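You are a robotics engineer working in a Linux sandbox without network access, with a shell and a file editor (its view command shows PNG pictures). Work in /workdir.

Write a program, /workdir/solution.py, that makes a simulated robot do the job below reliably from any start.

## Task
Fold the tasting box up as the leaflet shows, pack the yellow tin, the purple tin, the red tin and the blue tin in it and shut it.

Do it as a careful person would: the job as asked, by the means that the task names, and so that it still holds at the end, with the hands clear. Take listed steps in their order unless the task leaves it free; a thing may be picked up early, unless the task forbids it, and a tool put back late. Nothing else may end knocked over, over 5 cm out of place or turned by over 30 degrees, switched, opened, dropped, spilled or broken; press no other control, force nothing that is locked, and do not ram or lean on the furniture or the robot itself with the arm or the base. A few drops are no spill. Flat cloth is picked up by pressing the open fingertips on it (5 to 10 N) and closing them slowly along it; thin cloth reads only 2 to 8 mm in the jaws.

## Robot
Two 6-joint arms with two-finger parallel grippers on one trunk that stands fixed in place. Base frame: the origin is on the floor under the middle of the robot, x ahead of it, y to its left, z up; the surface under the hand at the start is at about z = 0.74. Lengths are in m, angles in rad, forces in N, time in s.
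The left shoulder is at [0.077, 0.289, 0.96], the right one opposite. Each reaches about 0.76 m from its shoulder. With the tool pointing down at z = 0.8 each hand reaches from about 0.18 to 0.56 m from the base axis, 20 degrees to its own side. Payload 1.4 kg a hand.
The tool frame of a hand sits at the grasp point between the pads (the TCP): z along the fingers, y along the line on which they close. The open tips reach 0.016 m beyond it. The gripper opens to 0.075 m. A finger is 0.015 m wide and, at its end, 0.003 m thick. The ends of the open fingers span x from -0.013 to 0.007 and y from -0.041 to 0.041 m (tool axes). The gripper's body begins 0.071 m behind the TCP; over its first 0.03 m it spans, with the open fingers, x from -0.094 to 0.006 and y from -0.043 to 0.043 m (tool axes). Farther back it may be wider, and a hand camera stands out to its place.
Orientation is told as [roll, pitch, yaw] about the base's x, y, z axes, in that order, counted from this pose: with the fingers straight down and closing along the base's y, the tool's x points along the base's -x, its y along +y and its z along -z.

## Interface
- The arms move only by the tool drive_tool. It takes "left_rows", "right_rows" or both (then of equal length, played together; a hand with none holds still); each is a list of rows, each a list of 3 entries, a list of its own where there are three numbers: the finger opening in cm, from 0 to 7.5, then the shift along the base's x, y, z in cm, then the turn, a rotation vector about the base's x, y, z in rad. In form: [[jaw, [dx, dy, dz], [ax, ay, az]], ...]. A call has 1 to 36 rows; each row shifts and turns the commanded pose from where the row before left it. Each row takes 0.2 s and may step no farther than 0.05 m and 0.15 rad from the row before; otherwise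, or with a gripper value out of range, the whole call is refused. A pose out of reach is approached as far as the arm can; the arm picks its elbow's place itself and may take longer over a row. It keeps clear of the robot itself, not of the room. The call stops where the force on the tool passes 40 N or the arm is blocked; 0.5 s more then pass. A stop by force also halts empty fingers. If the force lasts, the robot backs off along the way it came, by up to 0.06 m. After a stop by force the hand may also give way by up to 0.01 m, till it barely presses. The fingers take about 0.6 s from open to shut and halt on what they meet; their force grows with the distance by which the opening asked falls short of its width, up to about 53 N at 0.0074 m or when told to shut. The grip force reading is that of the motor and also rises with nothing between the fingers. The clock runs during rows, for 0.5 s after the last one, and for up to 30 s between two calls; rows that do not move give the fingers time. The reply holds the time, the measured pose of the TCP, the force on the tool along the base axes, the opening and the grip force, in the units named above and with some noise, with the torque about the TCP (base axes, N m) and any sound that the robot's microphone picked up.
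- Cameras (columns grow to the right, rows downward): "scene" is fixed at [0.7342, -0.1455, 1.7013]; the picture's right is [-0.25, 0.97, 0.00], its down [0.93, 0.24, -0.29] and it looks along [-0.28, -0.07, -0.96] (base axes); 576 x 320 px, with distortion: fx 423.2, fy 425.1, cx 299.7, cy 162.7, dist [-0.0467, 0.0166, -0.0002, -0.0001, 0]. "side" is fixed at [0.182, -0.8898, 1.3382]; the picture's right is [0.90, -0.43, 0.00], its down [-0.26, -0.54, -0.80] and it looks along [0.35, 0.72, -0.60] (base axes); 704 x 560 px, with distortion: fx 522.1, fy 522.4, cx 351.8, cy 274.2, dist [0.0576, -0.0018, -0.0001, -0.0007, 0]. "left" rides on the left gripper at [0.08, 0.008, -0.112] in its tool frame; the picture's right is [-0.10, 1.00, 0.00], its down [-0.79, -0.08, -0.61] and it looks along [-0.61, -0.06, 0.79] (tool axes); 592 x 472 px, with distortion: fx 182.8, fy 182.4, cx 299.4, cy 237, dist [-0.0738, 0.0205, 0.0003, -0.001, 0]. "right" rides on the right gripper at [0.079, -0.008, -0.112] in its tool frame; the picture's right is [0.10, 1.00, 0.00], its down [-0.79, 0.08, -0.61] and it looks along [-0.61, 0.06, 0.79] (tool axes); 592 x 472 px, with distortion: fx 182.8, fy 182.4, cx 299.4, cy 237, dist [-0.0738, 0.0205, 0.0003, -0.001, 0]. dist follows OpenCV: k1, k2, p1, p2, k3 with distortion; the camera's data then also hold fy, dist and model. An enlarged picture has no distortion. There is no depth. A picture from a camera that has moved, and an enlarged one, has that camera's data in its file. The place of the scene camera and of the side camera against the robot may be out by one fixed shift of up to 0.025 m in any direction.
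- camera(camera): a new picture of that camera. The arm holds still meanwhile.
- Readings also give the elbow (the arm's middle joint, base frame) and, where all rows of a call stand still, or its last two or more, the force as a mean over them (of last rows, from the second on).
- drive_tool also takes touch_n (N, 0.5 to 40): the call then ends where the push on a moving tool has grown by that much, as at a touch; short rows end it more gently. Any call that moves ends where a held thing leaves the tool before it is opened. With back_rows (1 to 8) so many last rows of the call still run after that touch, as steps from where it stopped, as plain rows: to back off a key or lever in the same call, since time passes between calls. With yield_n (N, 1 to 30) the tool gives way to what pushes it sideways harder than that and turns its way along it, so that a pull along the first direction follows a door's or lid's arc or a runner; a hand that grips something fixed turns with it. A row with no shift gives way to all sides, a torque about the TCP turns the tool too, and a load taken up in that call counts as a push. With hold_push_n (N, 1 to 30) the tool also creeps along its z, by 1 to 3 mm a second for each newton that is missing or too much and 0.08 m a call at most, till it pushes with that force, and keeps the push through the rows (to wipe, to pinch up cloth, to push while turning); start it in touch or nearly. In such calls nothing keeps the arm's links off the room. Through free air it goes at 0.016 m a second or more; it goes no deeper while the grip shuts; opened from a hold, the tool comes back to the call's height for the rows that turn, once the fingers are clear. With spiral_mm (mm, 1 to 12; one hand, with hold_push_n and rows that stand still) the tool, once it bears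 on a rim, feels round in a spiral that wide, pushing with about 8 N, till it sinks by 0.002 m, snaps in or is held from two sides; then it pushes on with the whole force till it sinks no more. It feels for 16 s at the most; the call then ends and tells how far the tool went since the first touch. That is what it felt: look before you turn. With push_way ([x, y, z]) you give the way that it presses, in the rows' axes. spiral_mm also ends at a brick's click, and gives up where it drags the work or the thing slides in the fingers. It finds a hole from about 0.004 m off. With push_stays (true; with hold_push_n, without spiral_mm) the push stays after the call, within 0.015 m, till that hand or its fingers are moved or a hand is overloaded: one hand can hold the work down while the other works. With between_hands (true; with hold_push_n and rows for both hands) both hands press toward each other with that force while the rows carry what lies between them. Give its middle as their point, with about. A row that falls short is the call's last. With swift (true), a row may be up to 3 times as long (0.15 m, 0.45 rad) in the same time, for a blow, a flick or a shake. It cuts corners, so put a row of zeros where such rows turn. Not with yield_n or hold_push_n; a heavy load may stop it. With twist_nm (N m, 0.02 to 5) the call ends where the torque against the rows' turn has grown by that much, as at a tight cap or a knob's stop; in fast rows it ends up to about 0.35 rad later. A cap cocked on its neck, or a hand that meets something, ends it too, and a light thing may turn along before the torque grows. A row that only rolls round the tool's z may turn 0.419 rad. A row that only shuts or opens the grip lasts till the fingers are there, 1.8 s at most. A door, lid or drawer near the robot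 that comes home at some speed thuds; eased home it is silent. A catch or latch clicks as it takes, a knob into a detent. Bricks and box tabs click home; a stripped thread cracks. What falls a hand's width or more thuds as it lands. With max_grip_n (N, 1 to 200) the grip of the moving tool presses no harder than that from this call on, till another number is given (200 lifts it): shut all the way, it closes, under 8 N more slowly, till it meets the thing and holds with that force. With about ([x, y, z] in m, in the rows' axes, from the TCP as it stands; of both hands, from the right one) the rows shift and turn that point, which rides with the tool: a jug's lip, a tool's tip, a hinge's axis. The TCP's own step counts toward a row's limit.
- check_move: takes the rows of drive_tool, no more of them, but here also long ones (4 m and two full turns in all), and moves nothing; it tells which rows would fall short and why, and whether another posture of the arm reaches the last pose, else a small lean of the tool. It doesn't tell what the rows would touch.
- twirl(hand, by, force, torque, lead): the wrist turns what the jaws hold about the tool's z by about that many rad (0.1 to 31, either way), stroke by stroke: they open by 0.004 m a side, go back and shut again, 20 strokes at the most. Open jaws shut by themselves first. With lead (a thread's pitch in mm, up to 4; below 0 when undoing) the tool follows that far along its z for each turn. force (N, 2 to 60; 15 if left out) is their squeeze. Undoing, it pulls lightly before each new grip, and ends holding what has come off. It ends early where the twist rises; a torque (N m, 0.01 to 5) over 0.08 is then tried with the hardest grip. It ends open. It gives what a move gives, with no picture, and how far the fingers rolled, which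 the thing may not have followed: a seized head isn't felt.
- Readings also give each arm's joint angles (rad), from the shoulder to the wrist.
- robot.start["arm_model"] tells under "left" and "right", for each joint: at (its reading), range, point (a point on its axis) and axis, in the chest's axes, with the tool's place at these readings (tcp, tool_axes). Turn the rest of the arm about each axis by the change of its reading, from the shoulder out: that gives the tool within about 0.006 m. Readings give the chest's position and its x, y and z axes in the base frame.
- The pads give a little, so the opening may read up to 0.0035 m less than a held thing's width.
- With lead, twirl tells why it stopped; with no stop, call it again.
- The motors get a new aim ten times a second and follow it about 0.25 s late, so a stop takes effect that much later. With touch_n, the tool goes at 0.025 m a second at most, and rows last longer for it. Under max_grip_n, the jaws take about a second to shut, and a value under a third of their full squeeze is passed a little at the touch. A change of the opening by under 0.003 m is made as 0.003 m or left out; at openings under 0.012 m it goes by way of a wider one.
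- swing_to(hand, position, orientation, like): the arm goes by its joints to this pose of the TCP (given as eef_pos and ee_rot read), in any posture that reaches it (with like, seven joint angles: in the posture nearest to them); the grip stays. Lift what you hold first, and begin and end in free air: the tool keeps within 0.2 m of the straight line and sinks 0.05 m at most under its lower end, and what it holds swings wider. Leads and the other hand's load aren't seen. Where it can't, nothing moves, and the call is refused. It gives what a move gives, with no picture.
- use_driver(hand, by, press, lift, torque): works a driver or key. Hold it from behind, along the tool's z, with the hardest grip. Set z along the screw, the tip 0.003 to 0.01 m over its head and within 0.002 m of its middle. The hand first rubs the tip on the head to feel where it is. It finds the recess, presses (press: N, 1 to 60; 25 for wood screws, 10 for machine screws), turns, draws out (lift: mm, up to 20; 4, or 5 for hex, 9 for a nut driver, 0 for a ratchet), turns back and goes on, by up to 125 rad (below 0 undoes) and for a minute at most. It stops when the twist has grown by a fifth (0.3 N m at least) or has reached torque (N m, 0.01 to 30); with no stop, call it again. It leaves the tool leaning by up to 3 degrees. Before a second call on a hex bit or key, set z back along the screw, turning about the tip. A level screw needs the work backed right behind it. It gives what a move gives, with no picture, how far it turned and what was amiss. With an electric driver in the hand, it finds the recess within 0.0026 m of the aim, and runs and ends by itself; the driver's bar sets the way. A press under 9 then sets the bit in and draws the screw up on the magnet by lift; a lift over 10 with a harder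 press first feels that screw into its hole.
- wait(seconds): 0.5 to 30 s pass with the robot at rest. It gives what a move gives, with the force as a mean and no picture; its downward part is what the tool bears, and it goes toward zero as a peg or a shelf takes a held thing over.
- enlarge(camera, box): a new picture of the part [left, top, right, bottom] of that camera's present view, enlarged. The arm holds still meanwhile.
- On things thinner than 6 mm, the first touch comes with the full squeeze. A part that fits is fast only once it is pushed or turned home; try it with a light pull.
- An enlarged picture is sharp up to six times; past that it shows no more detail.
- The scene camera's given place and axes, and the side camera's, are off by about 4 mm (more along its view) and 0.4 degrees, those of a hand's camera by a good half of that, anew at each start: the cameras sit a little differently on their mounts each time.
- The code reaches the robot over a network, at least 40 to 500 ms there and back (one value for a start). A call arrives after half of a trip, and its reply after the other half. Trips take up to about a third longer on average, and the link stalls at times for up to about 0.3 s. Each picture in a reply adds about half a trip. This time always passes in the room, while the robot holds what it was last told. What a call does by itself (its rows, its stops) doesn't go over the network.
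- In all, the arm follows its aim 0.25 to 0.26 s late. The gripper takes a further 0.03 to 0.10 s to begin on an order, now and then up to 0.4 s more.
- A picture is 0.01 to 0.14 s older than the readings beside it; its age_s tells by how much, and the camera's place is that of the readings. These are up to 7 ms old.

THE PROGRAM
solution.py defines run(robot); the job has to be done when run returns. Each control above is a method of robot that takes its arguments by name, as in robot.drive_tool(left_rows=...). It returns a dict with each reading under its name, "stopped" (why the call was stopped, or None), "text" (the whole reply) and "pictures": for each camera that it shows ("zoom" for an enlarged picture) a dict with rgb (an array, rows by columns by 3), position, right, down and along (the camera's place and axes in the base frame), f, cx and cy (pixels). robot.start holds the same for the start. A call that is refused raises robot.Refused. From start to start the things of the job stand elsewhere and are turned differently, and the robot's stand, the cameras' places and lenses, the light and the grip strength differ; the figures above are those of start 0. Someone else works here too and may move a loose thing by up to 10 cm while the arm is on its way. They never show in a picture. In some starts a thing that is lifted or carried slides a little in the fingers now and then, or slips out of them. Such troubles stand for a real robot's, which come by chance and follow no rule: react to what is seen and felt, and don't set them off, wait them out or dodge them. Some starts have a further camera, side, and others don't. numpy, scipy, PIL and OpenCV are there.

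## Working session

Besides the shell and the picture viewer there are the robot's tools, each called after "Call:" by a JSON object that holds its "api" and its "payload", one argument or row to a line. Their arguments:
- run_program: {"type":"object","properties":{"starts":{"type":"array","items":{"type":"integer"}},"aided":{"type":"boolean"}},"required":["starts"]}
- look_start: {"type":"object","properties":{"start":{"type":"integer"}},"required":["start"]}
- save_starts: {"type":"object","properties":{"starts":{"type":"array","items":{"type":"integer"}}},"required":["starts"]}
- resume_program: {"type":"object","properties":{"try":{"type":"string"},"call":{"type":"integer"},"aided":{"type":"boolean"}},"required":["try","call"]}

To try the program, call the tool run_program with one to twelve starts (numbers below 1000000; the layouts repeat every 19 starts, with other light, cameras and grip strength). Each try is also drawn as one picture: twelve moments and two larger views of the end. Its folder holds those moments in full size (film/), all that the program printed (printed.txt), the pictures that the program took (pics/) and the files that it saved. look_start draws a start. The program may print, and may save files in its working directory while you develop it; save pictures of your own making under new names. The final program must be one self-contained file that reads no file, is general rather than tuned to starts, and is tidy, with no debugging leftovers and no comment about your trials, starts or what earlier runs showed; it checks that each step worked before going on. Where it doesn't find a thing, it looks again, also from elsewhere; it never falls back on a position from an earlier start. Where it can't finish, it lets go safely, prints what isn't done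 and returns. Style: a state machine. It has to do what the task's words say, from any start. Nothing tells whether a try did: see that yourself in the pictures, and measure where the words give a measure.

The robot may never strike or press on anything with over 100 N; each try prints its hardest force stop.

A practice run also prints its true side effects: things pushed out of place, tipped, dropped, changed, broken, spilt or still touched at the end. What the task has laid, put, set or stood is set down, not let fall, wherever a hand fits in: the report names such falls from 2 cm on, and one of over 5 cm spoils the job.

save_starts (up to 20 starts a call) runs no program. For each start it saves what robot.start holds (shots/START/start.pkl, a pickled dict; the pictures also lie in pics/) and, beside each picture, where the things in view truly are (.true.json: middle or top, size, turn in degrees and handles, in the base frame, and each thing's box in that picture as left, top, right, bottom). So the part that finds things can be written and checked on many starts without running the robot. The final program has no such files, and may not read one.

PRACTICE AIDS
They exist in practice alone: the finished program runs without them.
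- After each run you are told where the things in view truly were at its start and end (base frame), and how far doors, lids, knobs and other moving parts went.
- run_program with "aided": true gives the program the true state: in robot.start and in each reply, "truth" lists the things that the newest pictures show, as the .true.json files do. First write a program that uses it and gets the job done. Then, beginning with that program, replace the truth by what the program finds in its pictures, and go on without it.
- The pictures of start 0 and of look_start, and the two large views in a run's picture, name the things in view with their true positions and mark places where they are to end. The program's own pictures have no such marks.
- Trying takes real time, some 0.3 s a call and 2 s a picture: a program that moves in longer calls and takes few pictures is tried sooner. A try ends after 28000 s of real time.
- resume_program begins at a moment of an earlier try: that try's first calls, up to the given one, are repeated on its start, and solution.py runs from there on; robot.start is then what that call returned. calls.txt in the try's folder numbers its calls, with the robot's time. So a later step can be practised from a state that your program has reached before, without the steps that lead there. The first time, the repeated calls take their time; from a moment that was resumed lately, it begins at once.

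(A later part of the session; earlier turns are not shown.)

View /tmp/m.png

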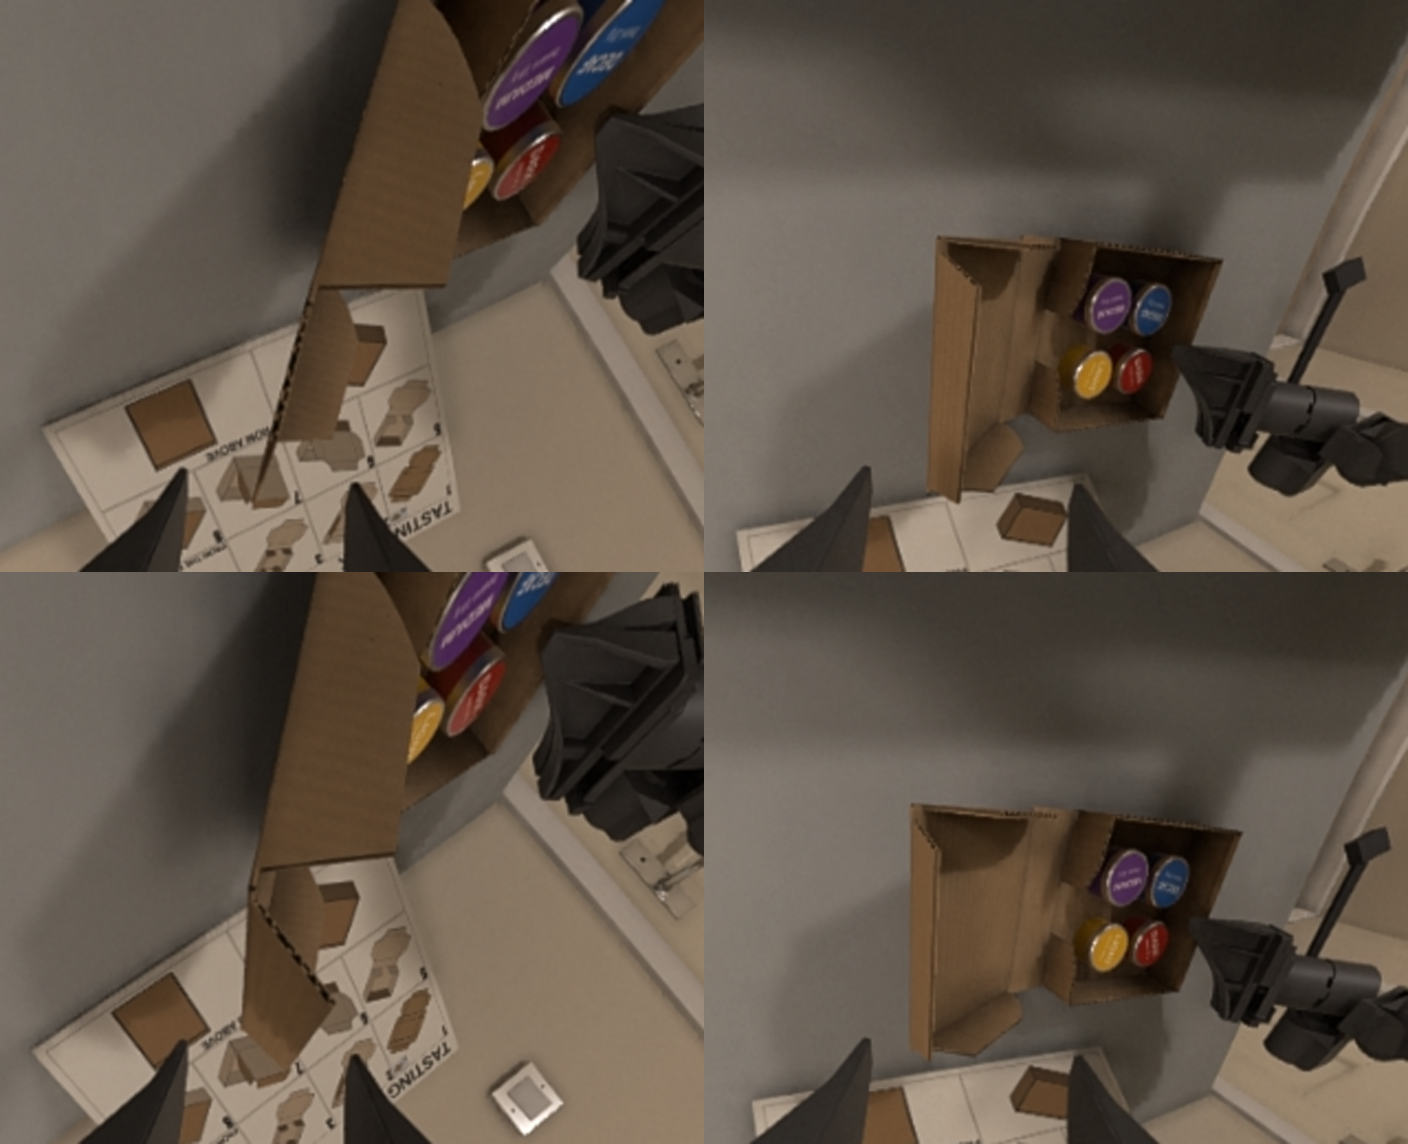

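```bash
cd /workdir && python3 - <<'E'
import cv2,numpy as np
im=cv2.imread('runs/081_start111/film.png')[590:]
cv2.imwrite('/tmp/m.png',im)
E
cat runs/081_start111/printed.txt; sed -n 1,140p src/b_model.py
```

```text
wt=94.1 iw=85.3 fw=90.5 lfe=90.1 rfe=90.1 ls=89.8 rs=89.8 lf=55.5 lbe=84.7 rbe=84.7 [0.397, 0.092, 0.741] 0
('left_eef_pos', [0.4116, 0.1647, 0.7959]) ('left_finger_gap', 0.0) ('left_grip_force', 45.6) ('left_wrist_force', [1.4, 3.1, 25.2]) ('right_eef_pos', [0.3633, -0.1926, 0.9849]) ('right_finger_gap', 0.0749) []


# ---------------------------------------------------------------- the box

CARD = 3 * MM


def mirrored(half):
    return half + [(u, -v) for u, v in reversed(half)]


def blank_panels():
    """name: (parent, a point of its crease, the way it points when flat, outline), in mm on the flat blank."""
    panels = {
        "base": (None, (0, 0), (1, 0), mirrored([(81.5, 81.5), (-81.5, 81.5)])),
        "front wall": ("base", (81.5, 0), (1, 0), mirrored([(131.5, 83), (81.5, 83)])),
        "wall top": ("front wall", (131.5, 0), (1, 0), mirrored([(138.5, 78.5), (131.5, 78.5)])),
        "inner wall": ("wall top", (138.5, 0), (1, 0), mirrored([(186.5, 75.7), (138.5, 78.5)])),
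        "back wall": ("base", (-81.5, 0), (-1, 0), mirrored([(-81.5, 81.5), (-131.5, 81.5)])),
        "lid": ("back wall", (-131.5, 0), (-1, 0), mirrored([(-131.5, 77.5), (-284.5, 77.5)])),
        "tuck": ("lid", (-284.5, 0), (-1, 0), mirrored([(-284.5, 72), (-327.3, 61)])),
    }
    for hand, s in (("right ", 1), ("left ", -1)):
        for name, parent, (u, v), (du, dv), outline in [
            ("side", "base", (0, 81.5), (0, 1), [(78.2, 81.5), (78.2, 131.5), (-78.3, 131.5), (-78.3, 81.5)]),
            ("front ear", hand + "side", (78.2, 106), (1, 0), [(138, 84.3), (138, 119), (118.5, 129.3), (78.2, 129.3), (78.2, 84.3)]),
            ("back ear", hand + "side", (-78.3, 106), (-1, 0),
             [(-78.3, 84.3), (-78.3, 129.5), (-115, 129.5), (-135.5, 119.5), (-135.5, 84.3)]),
            ("wing", "lid", (-222, 77.5), (0, 1),
             [(-138, 77.5), (-140.7, 86.3), (-147, 95.5), (-157, 104.6), (-170, 112.8), (-184, 119), (-262.5, 119), (-278, 77.5)]),
            ("tab", "inner wall", (186.5, 44), (1, 0), [(189.3, 26.7), (189.3, 61.7), (186.5, 61.7), (186.5, 26.7)]),
        ]:
            panels[hand + name] = (parent, (u, s * v), (du, s * dv), [(a, s * b) for a, b in outline[::s]])
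    return panels


class Panel:
    """A convex piece of the blank, with points along its rim."""

    def __init__(self, name, parent, crease, out, outline):
        self.name, self.parent = name, parent
        self.crease, self.out = np.array([*crease, 1.5]) * MM, np.array([*out, 0.0])
        self.corners = np.c_[outline, np.full(len(outline), 1.5)] * MM
        edges = np.roll(self.corners, -1, axis=0) - self.corners
        lengths = np.linalg.norm(edges, axis=1)
        self.normals = np.cross(edges / lengths[:, None], Z)
        self.limits = np.sum(self.normals * self.corners, axis=1)
        counts = (lengths / (5 * MM)).astype(int)
        self.rim = np.vstack([c + np.outer((np.arange(n) + 0.5) / max(n, 1), e) for c, e, n in zip(self.corners, edges, counts)])
        self.rim_normals = np.repeat(self.normals, counts, axis=0)
        self.hull = np.vstack([points + way * CARD / 2 * Z for points in (self.corners, self.rim[2::6]) for way in (1, -1)])


PANELS = [Panel(name, *data) for name, data in blank_panels().items()]
PANEL = {panel.name: panel for panel in PANELS}
NAMES = list(PANEL)
FRONT, LID, WINGS = ("front wall", "wall top", "inner wall"), ("back wall", "lid", "tuck"), ("left wing", "right wing")


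def carried_by(*panels):
    """Some panels and all that hang on them."""
    names = set(panels)
    for panel in PANELS:
        if panel.parent in names:
            names.add(panel.name)
    return names


CARRIES = np.array([[other in carried_by(name) and name != "base" for other in NAMES] for name in NAMES])


class Box:
    """Where the box lies and how it is folded; u points to its front wall, v to its right side."""

    def __init__(self, x, y, yaw, folds=None):
        self.centre, self.yaw = np.array([x, y, TABLE]), yaw
        self.u, self.v = heading(yaw), heading(yaw + np.pi / 2)
        self.folds = {panel.name: 0.0 for panel in PANELS} | (folds or {})

    def at(self, u, v, z=0.0):
        """The point with these box coordinates (mm)."""
        return self.centre + (u * self.u + v * self.v + z * Z) * MM

    def holds(self, point):
        """Whether a point is over the base."""
        return max(abs((point - self.centre) @ self.u), abs((point - self.centre) @ self.v)) < 0.08

    def place(self, x, y, yaw):
        return Box(x, y, yaw, self.folds)

    def folded(self, folds):
        return Box(*self.centre[:2], self.yaw, self.folds | folds)

    def toward(self, other, share):
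        return self.place(*(self.centre + share * (other.centre - self.centre))[:2], self.yaw + share * wrap(other.yaw - self.yaw))

    def distance(self, other):
        return np.linalg.norm(other.centre - self.centre), abs(wrap(other.yaw - self.yaw))

    def frames(self):
        """For each panel (R, t) that takes points of the flat blank to the base frame."""
        frames = {None: (np.column_stack([self.u, self.v, Z]), self.centre)}
        for panel in PANELS:
            R, t = frames[panel.parent]
            fold = turn(self.folds[panel.name] * np.cross(panel.out, Z))
            frames[panel.name] = (R @ fold, t + R @ (panel.crease - fold @ panel.crease))
        return frames

    def point(self, name, u, v, z=1.5):
        """Where a point of a panel (mm on the flat blank) is now."""
        R, t = self.frames()[name]
        return R @ np.array([u, v, z]) * MM + t

    def rims(self):
        """Points along the rims of all panels."""
        frames = self.frames()
        return np.vstack([np.vstack([panel.corners, panel.rim[::3]]) @ frames[panel.name][0].T + frames[panel.name][1] for panel in PANELS])

    def hit(self, eye, points):
        """How far along the way from eye to each of the points (1 is at the point) the card is met first."""
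        first, frames = np.full(len(points), np.inf), self.frames()
        for panel in PANELS:
            R, t = frames[panel.name]
            start, ways = (eye - t) @ R, (points - eye) @ R
            share = (1.5 * MM - start[2]) / np.where(np.abs(ways[:, 2]) < 1e-9, 1e-9, ways[:, 2])
            inside = ((start + share[:, None] * ways) @ panel.normals.T < panel.limits + 0.8 * MM).all(axis=1)
            first = np.where(inside & (share > 0), np.minimum(first, share), first)
        return first

    def gap(self, balls, names=NAMES):
        """The least distance between these balls and the named panels."""
        frames, least = self.frames(), np.inf
        for name in names:
            R, t = frames[name]
            local = (balls[:, :3] - t) @ R
            beside = np.maximum((local @ PANEL[name].normals.T - PANEL[name].limits).max(axis=1), 0)
            least = min(least, (np.hypot(beside, local[:, 2] - CARD / 2) - CARD / 2 - balls[:, 3]).min())
        return least
```

View /tmp/m.png

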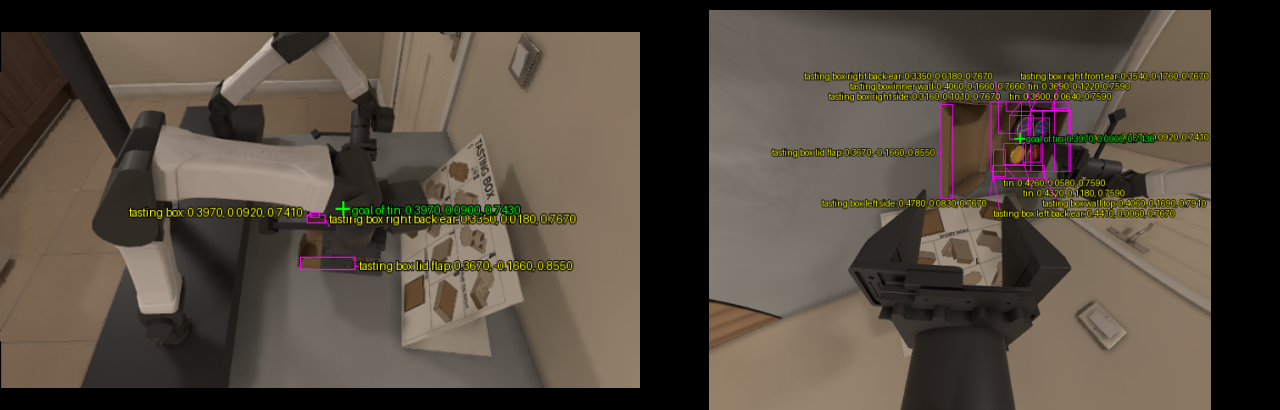

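```bash
cd /workdir && cat dev/tt.py; cat dev/dbg.py | head -120; ls runs | tail -60 | tr '\n' ' '
```

```text
# true angles through the looks of a stage: tt.py names from to RUNS...
import sys,glob,re,pickle
names=sys.argv[1].split(','); a,b=sys.argv[2:4]
short=lambda k:''.join(w[0] for w in k.replace('tasting box ','').replace('lid wing','wing').replace('lid flap','tuck').split())
for d in sorted(sum((glob.glob('/workdir/runs/%s*'%r.replace('_','_start')) for r in sys.argv[4:]),[])):
    L=open(d+'/log.txt').read(); m=re.search(r'== %s.*?(== %s|\Z)'%(a,b),L,re.S)
    if not m: continue
    out=[]
    for n,c in re.findall(r'  look(\d+) (\w+) ',m[0]):
        th={}
        for i in range(len(c)): th.update({short(t['name']):t.get('now') for t in pickle.load(open(d+'/look%03d.pkl'%(int(n)+i),'rb'))['truth'] or []})
        out.append('/'.join('%.0f'%th[k] if th.get(k) is not None else '?' for k in names))
    print(d[-11:].replace('start',''),' '.join(out)[:190])


# ---- development helpers
import pickle, sys, io, base64, time, zlib, traceback
np.set_printoptions(precision=3, suppress=True, linewidth=170)
OPT = dict(fix=False, until=None, probe=(), resume=None, quiet=False, tries=None)
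J = [None]; _LOG = []
def log(*a, loud=False):
    line = ' '.join(map(str, a)); _LOG.append(line)
    if loud and not OPT['quiet']: print(line[:150])
    if not OPT['quiet']:
        with open('log.txt', 'a') as f: f.write(line + '\n')
def _where():
    f = sys._getframe(1); names = []
    while f:
        n = f.f_code.co_name
        if n[0] not in '_<' and n not in ('go', 'send', 'queue', 'to', 'follow', 'swing', 'by', 'stay', 'rise', 'look', 'view', 'see', 'drive_tool', 'clamp'): names.append(n)
        f = f.f_back
    return '<'.join(names[:2]) if names[0] in ('land', 'travel', 'lift_off', 'hover', 'rest', 'fold_flap', 'step') else names[0]
def _short(k): return ''.join(w[0] for w in k.split())
def _names(T): return {t['name'].replace('tasting box ', '').replace('lid wing', 'wing').replace('lid flap', 'tuck'): t for t in T or []}
def probe(tag='', want=None):
    job = J[0]; th = {}; want = want or OPT.get('want') or ()
    for cam in OPT.get('cams') or ('scene', 'right', 'left'):
        th.update(_names(job.body.robot.camera(camera=cam).get('truth')))
        if all(w in map(_short, th) for w in want): break
    t = th.get('tasting box'); a = {_short(k): t_['now'] for k, t_ in th.items() if 'now' in t_}
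    extra = ''
    if all(k in a for k in ('fw', 'wt', 'iw')) and 'iw' in want:
        f, w, i = np.cumsum([a['fw'], a['wt'], a['iw']]) * DEG; extra = 'tab u %.2f z %.2f' % (81.5 + 50 * np.cos(f) + 7 * np.cos(w) + 50.8 * np.cos(i), 1.5 + 50 * np.sin(f) + 7 * np.sin(w) + 50.8 * np.sin(i))
    log('      true', tag, ' '.join('%s=%.1f' % (k, v) for k, v in a.items() if (k in want if want else abs(v) > 0.6)), extra, t and '%s tilt %.0f' % (t['centre'][:2], t['tilt']))
_go = Body.go
def _loud_go(self, carrying=False, **options):
    moving = [a for a in self.arms if a.steps]; where = _where()
    try:
        _go(self, carrying, **options)
    finally:
        b = J[0].box; A = np.array([b.u, b.v, Z]); f = lambda v: ','.join('%.0f' % x for x in v)
        log('%4.0f %s' % (self.reading['t'], where), *['%s g%.1f/%.0f at %s P %s F %s off %s' % (a.name[0].upper(), a.gap / MM, a.grip, f(A @ (a.now.tip - b.centre) / MM), f(A @ a.push), f(A @ a.force), f(A @ (a.now.tip - a.aim.tip) / MM)) for a in moving])
    if where.split('<')[-1] in OPT['probe']: probe()
Body.go = _loud_go
_send = Body.send
def _loud_send(self, *a):
    out = _send(self, *a); r = self.reading
    odd = [l[:110] for l in r['text'].split('\n') if l and not l.startswith(('left_', 'right_', 't:', 'chest', 'left joints', 'right joints', 'truth'))]
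    if odd: log('   * t%.0f' % r['t'], *odd[:2])
    if r['stopped']:
        m = re.search(r'row (\d+)', r['stopped']); k = out[min(int(m[1]), len(out)) - 1] if m else out[-1]
        for arm, tr in a[0].items(): log('     stop', arm.name[0], 'cmd-read', (tr[k][0].p - arm.read.p) * 1000, turn_of(tr[k][0].R @ arm.read.R.T), 'F', arm.force, 'gap', arm.gap, arm.grip)
    elif OPT.get('drift'):
        for arm in a[0]:
            if not arm.push.any(): log('     drift', arm.name[0], (arm.read.p - arm.sent.p) * 1000, turn_of(arm.read.R @ arm.sent.R.T))
    return out
Body.send = _loud_send
_regain = Arm.regain
def _loud_regain(self):
    a = (self.read.p - self.sent.p) * 1000; _regain(self); log('   regain', self.name[0], a, (self.read.p - self.sent.p) * 1000, turn_of(self.read.R @ self.sent.R.T), self.astray, 't%.0f' % self.body.reading['t'])
Arm.regain = _loud_regain
Arm.astray = Arm.afloat = False
_queue = Arm.queue; _warned = [np.zeros(3), 0]
def _loud_queue(self, aim, jaw, push, point):
    _queue(self, aim, jaw, push, point)
    out = np.linalg.norm(self.command.p - self.loaded(aim, push, point).p)
    if np.linalg.norm(aim.tip - _warned[0]) < 0.015 and out < _warned[1] + 0.003: return
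    o = self.body.other(self); A = self.balls(aim, max(jaw, min(self.gap, 0.02))); job = J[0]
    g = dict(joint=self.margin(aim) / 10, trunk=0.003 - np.linalg.norm(self.command.p - self.loaded(aim, push, point).p), self=gap_between(A[:HAND], A[-5:]) - 0.036, other=gap_between(A, o.balls(o.aim, o.jaw)) - 0.008,
             leaflet=job.table.gap(A).min() - 0.004 if job.table else 1, tins=1 if _where() in ('pick', 'carry') else gap_to_tins(A, job.tins.values()) - 0.002)
    bad = {k: round(float(v) * 1000) for k, v in g.items() if v < 0}
    if bad: _warned[:] = aim.tip, out; log('!!', _where(), self.name[0], aim.tip, bad)
Arm.queue = _loud_queue
class _P(pickle.Pickler):
    def persistent_id(self, o):
        if isinstance(o, type) and globals().get(o.__name__) is o: return o.__name__
        if o is J[0].body.robot: return 'robot'
        if isinstance(o, View): return 'view'
        if isinstance(o, State): return 'State.' + o.name
        if isinstance(o, dict) and 'rgb' in o: return 'view'
def freeze(job):
    f = io.BytesIO(); _P(f).dump(job); return zlib.compress(f.getvalue())
def thaw(blob, robot):
    class U(pickle.Unpickler):
        def persistent_load(self, n): return robot if n == 'robot' else None if n == 'view' else State[n[6:]] if n.startswith('State.') else globals()[n]
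    return U(io.BytesIO(zlib.decompress(blob))).load()
_pic = Eyes.picture
class _Spy:
    def __init__(self, robot): self.r = robot
    def __getattr__(self, n):
        def call(**k):
            r = getattr(self.r, n)(**k); _TRUTH[:] = r.get('truth') or []; return r
        return call
_TRUTH = []; _GROUP = [None, []]
def _picture(self, camera):
    if camera == 'zoom' and not self.overview: self.view('scene')
    robot = self.body.robot; blob = freeze(J[0]); self.body.robot = _Spy(robot)
    try: out = _pic(self, camera)
    finally: self.body.robot = robot
    self.count = getattr(self, 'count', 0) + 1; self.truth = list(_TRUTH); _GROUP[1] += self.truth
    p = dict(out); p['rgb'] = cv2.imencode('.png', p['rgb'])[1]
    pickle.dump(dict(cam=camera, picture=p, truth=self.truth, job=blob, where=_where(), group=_GROUP[0]), open('look%03d.pkl' % self.count, 'wb'))
    return out
Eyes.picture = _picture
def _report(self, arm, loose):
    b = self.box; th = _names(_GROUP[1]); t = th.get('tasting box')
    log('  look%d %s q%.2f' % (self.count - len(arm) + 1, ''.join(c[0] for c in arm), self.share), '%.3f %.3f %.0f' % (*b.centre[:2], b.yaw / DEG), 'err %.0f %.0f %.0f%s' % (*((b.centre - t['centre'])[:2] * 1000), wrap(b.yaw - (t['yaw'] - 90) * DEG) / DEG, ' tilt %.0f' % t['tilt'] if t['tilt'] else '') if t else '',
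        ' '.join('%s=%.0f~%.0f/%s' % (_short(k), b.folds[k] / DEG, self.belief.doubt(k) / DEG, '%.0f' % th[k]['now'] if k in th else '?') for k in b.folds if k != 'base' and (k in loose or k in th and abs(th[k]['now'] - b.folds[k] / DEG) > 4)))
_look = Eyes.look
def _loud_look(self, cameras, *a, **k):
    loose = [n for n in NAMES if self.belief.doubt(n) > 4.5 * DEG or n in self.belief.unchecked and self.belief.doubt(n) > 0.6 * DEG]
    if 'zoom' in cameras and not self.overview: self.view('scene')
    _GROUP[:] = (getattr(self, 'count', 0) + 1, list(cameras), a), []
    ok = _look(self, cameras, *a, **k); _report(self, cameras, loose); _GROUP[0] = None
    if OPT['fix']:
        for n, t in _names(_GROUP[1]).items():
            if 'now' in t and n in NAMES and abs(t['now'] - self.box.folds[n] / DEG) > 4: self.belief.expect(n, t['now'], 1.5)
    return ok
Eyes.look = _loud_look
_spot = Eyes.spot_tins
def _loud_spot(self, view, colours, *a):
    out = _spot(self, view, colours, *a); T = [t for t in self.truth or [] if t['name'] == 'tin']
    def near(p):
064_start2 064_start3 064_start8 065_start0 066_start1 066_start14 066_start16 066_start17 066_start2 066_start3 066_start5 066_start6 066_start8 066_start9 067_start1 068_start1 069_start2 070_start38 070_start39 070_start40 070_start41 070_start42 070_start43 070_start44 070_start45 070_start46 070_start47 071_start40 072_start38 073_start44 073_start48 073_start49 073_start50 073_start51 073_start52 073_start53 073_start54 073_start55 073_start56 073_start59 073_start60 074_start49 075_start59 076_start100 076_start101 076_start102 076_start103 076_start104 076_start105 076_start106 076_start107 076_start108 076_start109 076_start110 076_start111 077_start110 078_start110 079_start110 080_start110 081_start111 
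```

```bash
cd /workdir && for d in runs/073_* runs/070_*; do echo "$d: $(awk '/== fold_tuck/{f=1} /== raise_back/{f=0} f' $d/log.txt | grep look | sed 's/.*err [-0-9]* [-0-9]* [-0-9]*//' | sed 's/ [lr][bf]e=[^ ]*//g' | tr '\n' '|')"; done; sed -n 1,504p src/d_see.py | grep -n "class \|    def \|^def "
```

```text
runs/073_start44:  | bw=38~2/? l=15~2/? t=52~1/53|
runs/073_start48:  l=26~1/21| bw=25~2/? l=23~2/? t=53~1/54|
runs/073_start49:  rs=100~0/90| bw=13~2/? l=43~2/? t=52~1/54 rs=100~0/90|
runs/073_start50:  | bw=12~2/? l=42~2/? t=54~1/54|
runs/073_start51:  rs=104~0/90| bw=13~2/13 l=41~2/? t=53~1/54 rs=104~0/90|
runs/073_start52:  | bw=35~2/? l=15~2/? t=53~1/54|
runs/073_start53:  | bw=9~2/? l=38~2/? t=3~5/55| t=53~2/55| bw=6~2/? l=39~2/? t=56~1/58|
runs/073_start54:  | bw=25~2/? l=32~2/? t=51~1/53|
runs/073_start55:  rs=101~0/90| bw=13~2/? l=40~2/? t=52~1/54 rs=101~0/90|
runs/073_start56:  | bw=16~2/? l=38~2/? t=52~1/54|
runs/073_start59:  | bw=38~2/? l=11~2/? t=51~1/53|
runs/073_start60:  | bw=18~1/? l=33~1/? t=52~1/53|
runs/070_start38:  | bw=27~2/? l=25~2/? t=53~1/54|
runs/070_start39:  | bw=15~2/? l=38~2/? t=53~1/54|
runs/070_start40: 
runs/070_start41:  | bw=14~1/? l=40~1/? t=52~1/53|
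runs/070_start42:  | bw=36~1/? l=13~2/? t=51~1/53|
runs/070_start43:  | bw=12~2/? l=40~2/? t=53~1/54|
runs/070_start44: 
runs/070_start45:  | bw=22~2/? l=24~2/? t=53~1/53|
runs/070_start46:  rs=100~0/90| bw=36~2/? l=13~2/? t=51~1/52 rs=100~0/90|
runs/070_start47:  | bw=12~2/? l=40~2/? t=52~1/54|
5:def sample(image, pixels):
12:class View:
15:    def __init__(self, picture):
27:    def balance(self, grey):
35:    def ground(self, pixels, height=TABLE):
41:    def card(self):
45:    def evidence(self, table):
54:    def project(self, points):
64:    def hidden(self, balls, spare):
78:    def trunk(self):
88:    def shows(self, pixels, border=4):
93:class Rims:
96:    def __init__(self, view, box, names):
124:    def slopes(self, view, box):
136:    def contrast(self, view, reach):
149:    def search(self, view, reach):
162:def fit_box(view, box, prior, names):
192:class Witness:
195:    def __init__(self, view, box, table, names):
200:    def score(self, box):
215:def search_folds(witnesses, box, doubts):
221:    def merit(angles):
239:def search_box(views, box, shifts, yaws):
258:def square_grid(half, step):
270:def fit_outline(view, pixels, shape, floor, slack):
280:    def misses(shift):
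287:def find_tin(view, colour, floor=TABLE):
310:def camera_slip(view, pose, gap):
334:class Belief:
341:    def __init__(self):
348:    def offset(self, arm):
351:    def forget(self, part, spread):
355:    def moved(self, shift=0.003, yaw=1 * DEG, to=None):
360:    def expect(self, name, angle, doubt):
367:    def doubt(self, name):
371:    def placed(self, view):
381:    def fit(self, view, names):
398:    def after(self, views, table):
417:    def fit_all(self, views, names):
422:class Eyes:
425:    def __init__(self, body):
430:    def box(self):
433:    def picture(self, camera):
441:    def view(self, camera):
466:    def spot_tins(self, view, colours, least=0.5):
473:    def follow_tins(self):
480:    def look(self, cameras, far=0.12, turned=30 * DEG):
```

```bash
cd /workdir && sed -n '160,257p;334,504p' src/d_see.py
```

```text
def fit_box(view, box, prior, names):
    """Moves the camera, the box and its folds until the rims of the named panels lie on those in the picture.

    prior is the covariance of the camera's place and turn, the box's place and yaw, and the folds. Gives the box, the
    change, its covariance, and how much of the outline was found and should have been.
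    """
    spread, start, view = np.linalg.cholesky(prior), box, copy.copy(view)
    eye, axes, x = view.eye, view.axes, np.zeros(len(prior))
    for reach in (14, 9, 5, 3, 2):
        rims = Rims(view, box, names)
        if rims.outline.sum() < 15:
            return start, np.zeros(len(prior)), prior, 0.0, 1.0
        offset, trust = rims.search(view, reach)
        slope, step = rims.slopes(view, box) @ spread, np.zeros(len(x))
        for width in (reach, reach / 2, reach / 3, reach / 4, reach / 4):
            weight = trust / (1 + ((offset - slope @ step) / max(width, 0.8)) ** 2) ** 2 / (0.7 + 0.25 * reach) ** 2
            system = slope.T @ (slope * weight[:, None]) + np.eye(len(x))
            step = np.linalg.solve(system, slope.T @ (weight * offset) - x)
        x = x + step
        change = spread @ x
        view.eye, view.axes = eye + change[:3], turn(change[3:6]) @ axes
        box = Box(*(start.centre[:2] + change[6:8]), start.yaw + change[8],
                  {panel.name: start.folds[panel.name] + d for panel, d in zip(PANELS, change[9:])})
    found = (np.abs(offset - slope @ step) < 1.3) & (trust > 0.1)
    DEBUG[:] = (rims, offset, trust, found, view)  # DEV
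    weight = rims.weight * rims.outline
    return box, change, spread @ np.linalg.solve(system, spread.T), weight @ found, weight.sum()


DEBUG = []  # DEV
class Witness:
    """Tells how well a view bears out a folded box: by the card it covers, and by the rims of the named panels."""

    def __init__(self, view, box, table, names):
        self.view, self.names = view, names
        area = (np.linalg.norm(box.centre - view.eye) / view.focal[0] / MM) ** 2
        self.evidence = (view.evidence(table) * area / AREA_UNIT).astype(np.float32)

    def score(self, box):
        frames, covered = box.frames(), np.zeros(self.evidence.shape, np.uint8)
        hulls = [panel.hull @ frames[panel.name][0].T + frames[panel.name][1] for panel in PANELS]
        pixels = np.round(8 * self.view.project(np.vstack(hulls))).astype(np.int32)
        for outline in np.split(pixels, np.cumsum([len(hull) for hull in hulls[:-1]])):
            cv2.fillConvexPoly(covered, cv2.convexHull(outline), 1, shift=3)
        rims = Rims(self.view, box, self.names)
        contrast = rims.contrast(self.view, 2) * [0.6, 0.9, 1, 0.9, 0.6] if len(rims.panel) else np.zeros((0, 1))
        return (cv2.mean(self.evidence, covered)[0] * cv2.countNonZero(covered)
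                + rims.weight @ (np.clip(contrast.max(axis=1), 0, 1) - np.where(rims.outline, 0.45, 0.3)))


AREA_UNIT, PRIOR = 30, 4


def search_folds(witnesses, box, doubts):
    """The box with the doubtful creases set as the witnesses and the old angles bear out best."""
    names, known = list(doubts), {}
    old, spread = np.array([box.folds[name] for name in names]), np.array(list(doubts.values()))
    lowest = np.array([-56 if "ear" in name else -9 for name in names]) * DEG

    def merit(angles):
        key = tuple(np.round(angles / DEG, 1))
        if key not in known:
            folded = box.folded(dict(zip(names, angles)))
            known[key] = sum(witness.score(folded) for witness in witnesses) - PRIOR * np.log(1 + ((angles - old) / spread) ** 2).sum()
        return known[key]

    single = np.eye(len(names))
    paired = [single[names.index(panel.parent)] - way for panel, way in zip(map(PANEL.get, names), single)
              if panel.parent in names and panel.out @ PANEL[panel.parent].out > 0]
    best = old
    for steps in [np.arange(-130, 131, 10), np.arange(-130, 131, 10 / 3), np.arange(-20, 21, 10 / 3), np.arange(-8, 9) * 5 / 3]:
        for way in paired + list(single):
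            line = best + np.outer(steps * DEG, way)
            best = max([best, *line[((line > lowest) & (line < 125 * DEG) | (way == 0)).all(axis=1)]], key=merit)
    return box.folded(dict(zip(names, best)))


def search_box(views, box, shifts, yaws):
    """The place among these shifts and turns of the box where it covers most card and has least card around it."""
    frames, scores = box.frames(), 0
    inside = np.vstack([(0.8 * p.rim[::4] + 0.2 * p.corners.mean(axis=0)) @ frames[p.name][0].T + frames[p.name][1] for p in PANELS])
    grid = np.stack(np.meshgrid(np.arange(-380, 240, 18.0), np.arange(-190, 191, 18.0), [0.0]), -1).reshape(-1, 3)
    ground = box.centre + grid @ frames[None][0].T * MM
    for view in views:
        covered = np.isfinite(box.hit(view.eye, ground))
        apart = np.linalg.norm(ground[:, None] - ground[covered], axis=2).min(axis=1)
        around = ground[(apart > 10 * MM) & (apart < 38 * MM)]
        points = np.vstack([inside, around]) - box.centre
        signs = np.r_[np.full(len(inside), 1 / len(inside)), np.full(len(around), -1 / len(around))]
        card = cv2.GaussianBlur(np.where(view.blocked > 0, 0, view.card() - 0.5).astype(np.float32), (0, 0), 2)
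        card[[0, -1]] = card[:, [0, -1]] = 0
        scores += np.array([sample(card, view.project(points @ turn(yaw * Z).T + box.centre + shifts[:, None])) @ signs for yaw in yaws])
    yaw, shift = np.unravel_index(scores.argmax(), scores.shape)
    return box.place(*(box.centre + shifts[shift])[:2], box.yaw + yaws[yaw])


class Belief:
    """Where the box is, how it is folded and how far the arms and the scene camera are off, with the covariance."""

    BOX, FOLDS, SCENE = slice(0, 3), slice(3, 3 + len(PANELS)), slice(20, 26)
    LASTING, PASSING = {"left": slice(26, 32), "right": slice(32, 38)}, {"left": slice(38, 44), "right": slice(44, 50)}
    PASSING_SPREAD = np.array([0.15, 0.2, 0.25, 0.45, 0.45, 0.3]) * DEG

    def __init__(self):
        lasting = np.array([0.5, 0.7, 0.9, 1.8, 1.8, 2.5]) * DEG
        self.box, self.errors, self.found, self.share = Box(0.38, -0.1, 90 * DEG), np.zeros(50), 0.0, 0.0
        self.unchecked = set()
        self.spread = np.diag(np.r_[np.ones(3), [0.1 * DEG] * len(PANELS), [0.013] * 3, [0.3 * DEG] * 3, lasting, lasting,
                                    np.tile(self.PASSING_SPREAD, 2)] ** 2)

    def offset(self, arm):
        return self.errors[self.LASTING[arm.name]] + self.errors[self.PASSING[arm.name]]

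    def forget(self, part, spread):
        self.spread[part, :] = self.spread[:, part] = 0
        self.spread[part, part] = np.diag(np.square(spread))

    def moved(self, shift=0.003, yaw=1 * DEG, to=None):
        """The box may have moved by about this much, from where it was or from the place given."""
        self.box = self.box if to is None else self.box.place(*to)
        self.spread[self.BOX, self.BOX] += np.diag(np.square([shift, shift, yaw]))

    def expect(self, name, angle, doubt):
        """A crease should now stand at about this angle (degrees)."""
        index = 3 + NAMES.index(name)
        self.box = self.box.folded({name: angle * DEG})
        self.forget(slice(index, index + 1), [doubt * DEG])
        self.unchecked.add(name)

    def doubt(self, name):
        index = 3 + NAMES.index(name)
        return np.sqrt(self.spread[index, index])

    def placed(self, view):
        """The view with its camera where it is believed to be."""
        view = copy.copy(view)
        if view.arm:
            hand = view.arm.pose(view.joints + self.offset(view.arm))
            view.eye, view.axes = hand.p + hand.R @ view.mount[0], hand.R @ view.mount[1]
        else:
            view.eye, view.axes = view.mount[0] + self.errors[20:23], turn(self.errors[23:26]) @ view.mount[1]
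        return view

    def fit(self, view, names):
        """Learns from the rims of the named panels in a view; tells how much of their outline was found and should have been."""
        self.moved(0.001, 0.3 * DEG)
        view, link = self.placed(view), np.zeros((26, len(self.errors)))
        link[6:, :20] = np.eye(20)
        if view.arm:
            link[:6, self.LASTING[view.arm.name]] = link[:6, self.PASSING[view.arm.name]] = view.arm.rates(view.joints, view.eye)
        else:
            link[:6, self.SCENE] = np.eye(6)
        prior = link @ self.spread @ link.T + np.diag(np.r_[[0.2 * MM] * 3, [0.1 * DEG] * 3, [1e-5] * 20] ** 2)
        self.box, change, spread, found, due = fit_box(view, self.box, prior, names)
        gain = np.linalg.solve(prior, link @ self.spread).T
        self.errors += gain @ change
        self.spread -= gain @ (prior - spread) @ gain.T
        self.spread = (self.spread + self.spread.T) / 2
        return found, due

    def after(self, views, table):
        """The belief after some views: the panels whose folds are known are fitted, then new and unknown folds are sought."""
        doubts = {name: max(self.doubt(name), 3 * DEG) for name in NAMES if self.doubt(name) > 4.5 * DEG or name in self.unchecked}
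        unknown = [name for name in doubts if doubts[name] > 9 * DEG]
        belief = copy.deepcopy(self)
        belief.fit_all(views, set(NAMES) - carried_by(*unknown))
        if doubts:
            witnesses = [Witness(belief.placed(view), belief.box, table, carried_by(*doubts)) for view in views]
            box = search_folds(witnesses, belief.box, doubts)
            changed = [name for name in doubts if name in unknown or abs(box.folds[name] - belief.box.folds[name]) > 7 * DEG]
            if changed:
                belief = copy.deepcopy(self)
                for name in changed:
                    belief.expect(name, box.folds[name] / DEG, np.clip(doubts[name] / DEG, 5, 10))
                belief.fit_all(views, NAMES)
        belief.spread[self.FOLDS, self.FOLDS] += np.diag(0.1 * np.minimum(np.diag(self.spread)[self.FOLDS], (15 * DEG) ** 2))
        belief.unchecked = set()
        return belief

    def fit_all(self, views, names):
        self.found, due = np.sum([self.fit(view, names) for view in views], axis=0)
        self.share = self.found / due


class Eyes:
    """Takes pictures and keeps the belief."""

    def __init__(self, body):
        self.body, self.belief, self.mounts, self.greys = body, Belief(), {}, {}
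        self.tins, self.table, self.overview, self.seen = {}, None, None, []

    @property
    def box(self):
        return self.belief.box

    def picture(self, camera):
        if camera != "zoom":
            return self.body.robot.camera(camera=camera)["pictures"][camera]
        view = self.belief.placed(self.overview or self.view("scene"))
        pixels, margin = view.project(self.box.rims()), 0.06 * view.focal[0]
        window = np.r_[np.clip(pixels.min(axis=0) - margin, 0, view.size - 40), np.clip(pixels.max(axis=0) + margin, 40, view.size)]
        return self.body.robot.enlarge(camera="scene", box=window.round().tolist())["pictures"]["zoom"]

    def view(self, camera):
        """A new picture of a hand's camera, the scene camera or its "zoom" on the box, with the robot masked."""
        view = View(self.picture(camera))
        view.arm, view.mount = getattr(self.body, camera, None), (view.eye, view.axes)
        if arm := view.arm:
            read = arm.read
            if camera not in self.mounts:
                self.mounts[camera] = ((view.eye - read.p) @ read.R + camera_slip(view, read, arm.gap), read.R.T @ view.axes)
            view.mount, view.joints = self.mounts[camera], arm.joints(arm.now) - arm.offset
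            self.belief.spread[Belief.PASSING[camera], Belief.PASSING[camera]] += np.diag(Belief.PASSING_SPREAD ** 2)
        view = self.belief.placed(view)
        near = view.trunk() | view.hidden(arm.balls(arm.now, arm.gap) if arm else (), 2)
        far = view.hidden(np.vstack([other.balls(other.now, other.gap) for other in self.body.arms if other is not arm]), 10)
        view.blocked = near | far
        pixels = view.project(square_grid(0.3, 0.01) * [0.55, 1, 0] + [0.42, -0.05, TABLE])
        colours = sample(view.rgb, pixels)[view.shows(pixels)] + 1
        if camera != "zoom" and len(colours) > (800 if camera in self.greys else 50):
            ranked = colours[np.argsort(colours[:, 0] / colours[:, 2])]
            self.greys[camera] = np.median(ranked[len(ranked) // 10:len(ranked) // 5], axis=0)
        view.balance(self.greys.get(camera if arm else "scene", np.array([1.15, 1.08, 1.0])))
        card = cv2.erode((view.warmth > 0.19).astype(np.uint8), np.ones((5, 5)))
        view.blocked = near | far & (1 - cv2.dilate(card, np.ones((13, 13))))
        self.overview = view if camera == "scene" else self.overview
        return view

    def spot_tins(self, view, colours, least=0.5):
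        """Notes where a view shows these tins; gives those that it does show."""
        found = {colour: find_tin(view, colour) for colour in colours}
        found = {colour: place for colour, (place, share) in found.items() if share >= least}
        self.tins.update(found)
        return found

    def follow_tins(self):
        """Notes the tins that the newest look shows well away from where they were."""
        for colour, known in list(self.tins.items()):
            place, share = max((find_tin(view, colour) for view in self.seen), key=lambda pair: pair[1])
            if share >= 0.6 and np.linalg.norm(place - known) > 0.03:
                self.tins[colour] = place

    def look(self, cameras, far=0.12, turned=30 * DEG):
        """Looks at the box, and seeks it that far around if it is not where it should be; tells whether it was found."""
        wholes = [self.view(camera) for camera in cameras]
        views = [copy.copy(whole) for whole in wholes]
        for view in views:
            view.blocked = view.blocked | view.hidden([np.r_[place + TIN_HEIGHT / 2 * Z, 0.029] for place in self.tins.values()], 3)
        self.belief.moved(0.002, 0.6 * DEG)
        best = self.belief.after(views, self.table)
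        if best.share < 0.8:
            place = search_box(views, best.box if best.share > 0.5 else self.box, square_grid(far, far / 15), np.linspace(-turned, turned, 17))
            if np.linalg.norm(place.centre - best.box.centre) > 0.008 or abs(place.yaw - best.box.yaw) > 4 * DEG:
                other = copy.deepcopy(self.belief)
                other.box = other.box.place(*place.centre[:2], place.yaw)
                other.forget(Belief.BOX, [0.02, 0.02, 6 * DEG])
                best = max(best, other.after(views, self.table), key=lambda belief: belief.found * belief.share)
        self.share = best.share
        if best.share > 0.5:
            for colour, place in self.tins.items():
                if self.box.holds(place):
                    self.tins[colour] = best.box.centre + turn((best.box.yaw - self.box.yaw) * Z) @ (place - self.box.centre)
            self.belief = best
            for each in self.body.arms:
                each.correct(best.offset(each))
        self.seen = [self.belief.placed(whole) for whole in wholes]
        return best.share > 0.5
```

```bash
cd /workdir && sed -n 120,200p dev/dbg.py; cat dev/x_seat.py; awk '/== roll_front/{f=1} f' runs/070_start44/log.txt | head -40 | cut -c1-200; ls runs/070_start44/*.bin | sed 's/.*save_//' | tr '\n' ' '
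```

```text
    def near(p):
        t = min(T, key=lambda t: np.linalg.norm((p - t['centre'])[:2])); return 'err %.0f %.0f z%.3f tilt %.0f' % (*((p - t['centre'])[:2] * 1000), t['centre'][2], t['tilt'])
    if colours: log('  tins%d' % self.count, *['%s %s' % (c[0], '%.3f %.3f %s;' % (*out[c][:2], near(out[c]) if T else '') if c in out else '-;') for c in colours])
    return out
Eyes.spot_tins = _loud_spot
class _Halt(BaseException): pass
def _wrap_state(name):
    f = getattr(Job, name)
    def _state(self):
        if OPT['until'] == name or OPT['tries'] is not None and sum(self.failures.values()) > OPT['tries']: raise _Halt
        if not OPT['quiet']: open('save_%s_%d.bin' % (name, self.failures[self.state]), 'wb').write(freeze(self))
        log('== %s t%.1f cpu %.0f' % (name, self.body.reading['t'], time.process_time()))
        try: return f(self)
        except Exception as e:
            if not isinstance(e, Trouble): log('CRASH', traceback.format_exc()[-900:]); log('CRASH', repr(e), loud=True)
            log('TROUBLE %s t%.0f %s: %s' % (name, self.body.reading['t'], [fr.name for fr in traceback.extract_tb(e.__traceback__) if fr.name[0] != '_'][-3:], e), loud=True); raise
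    setattr(Job, name, _state)
for _s in list(State)[:-1]: _wrap_state(_s.name.lower())
def _mark(name):
    f = getattr(Job, name); n = [0]
    def _marked(self, *a, **k):
        if not any(arm.steps for arm in self.body.arms):
            open('save_%s_%d.bin' % (name, n[0]), 'wb').write(freeze(self)); n[0] += 1; log('== %s t%.1f' % (name, self.body.reading['t']))
        return f(self, *a, **k)
    setattr(Job, name, _marked)
def run(robot):
    for name in () if OPT['quiet'] else ('seat_tabs', 'roll_front', 'raise_lid', 'fold_wing', 'fold_tuck', 'raise_back', 'bring_lid_over', 'tuck_in'): _mark(name)
    job = J[0] = thaw(base64.b64decode(OPT['resume']), robot) if OPT['resume'] else Job(robot); t0 = time.time()
    if OPT['resume']: job.failures = dict.fromkeys(State, 0)
    try: globals().get('experiment', Job.run)(job)
    except _Halt: pass
    log('END %s t%.0f real %.0f cpu %.0f looks %d' % (job.state.name, job.body.reading['t'], time.time() - t0, time.process_time(), getattr(job.eyes, "count", 0)), loud=True)

def experiment(job):
    log('home', job.seat_tabs(), 'clicks', job.body.clicks, loud=True)
    job.press_wall_top(0)
    probe('', ['fw', 'wt', 'iw'])
back_ears_0.bin front_ears_0.bin front_wall_0.bin front_wall_1.bin front_wall_2.bin front_wall_3.bin left_side_0.bin right_side_0.bin seat_tabs_0.bin seat_tabs_1.bin seat_tabs_2.bin seat_tabs_3.bin survey_0.bin 
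```

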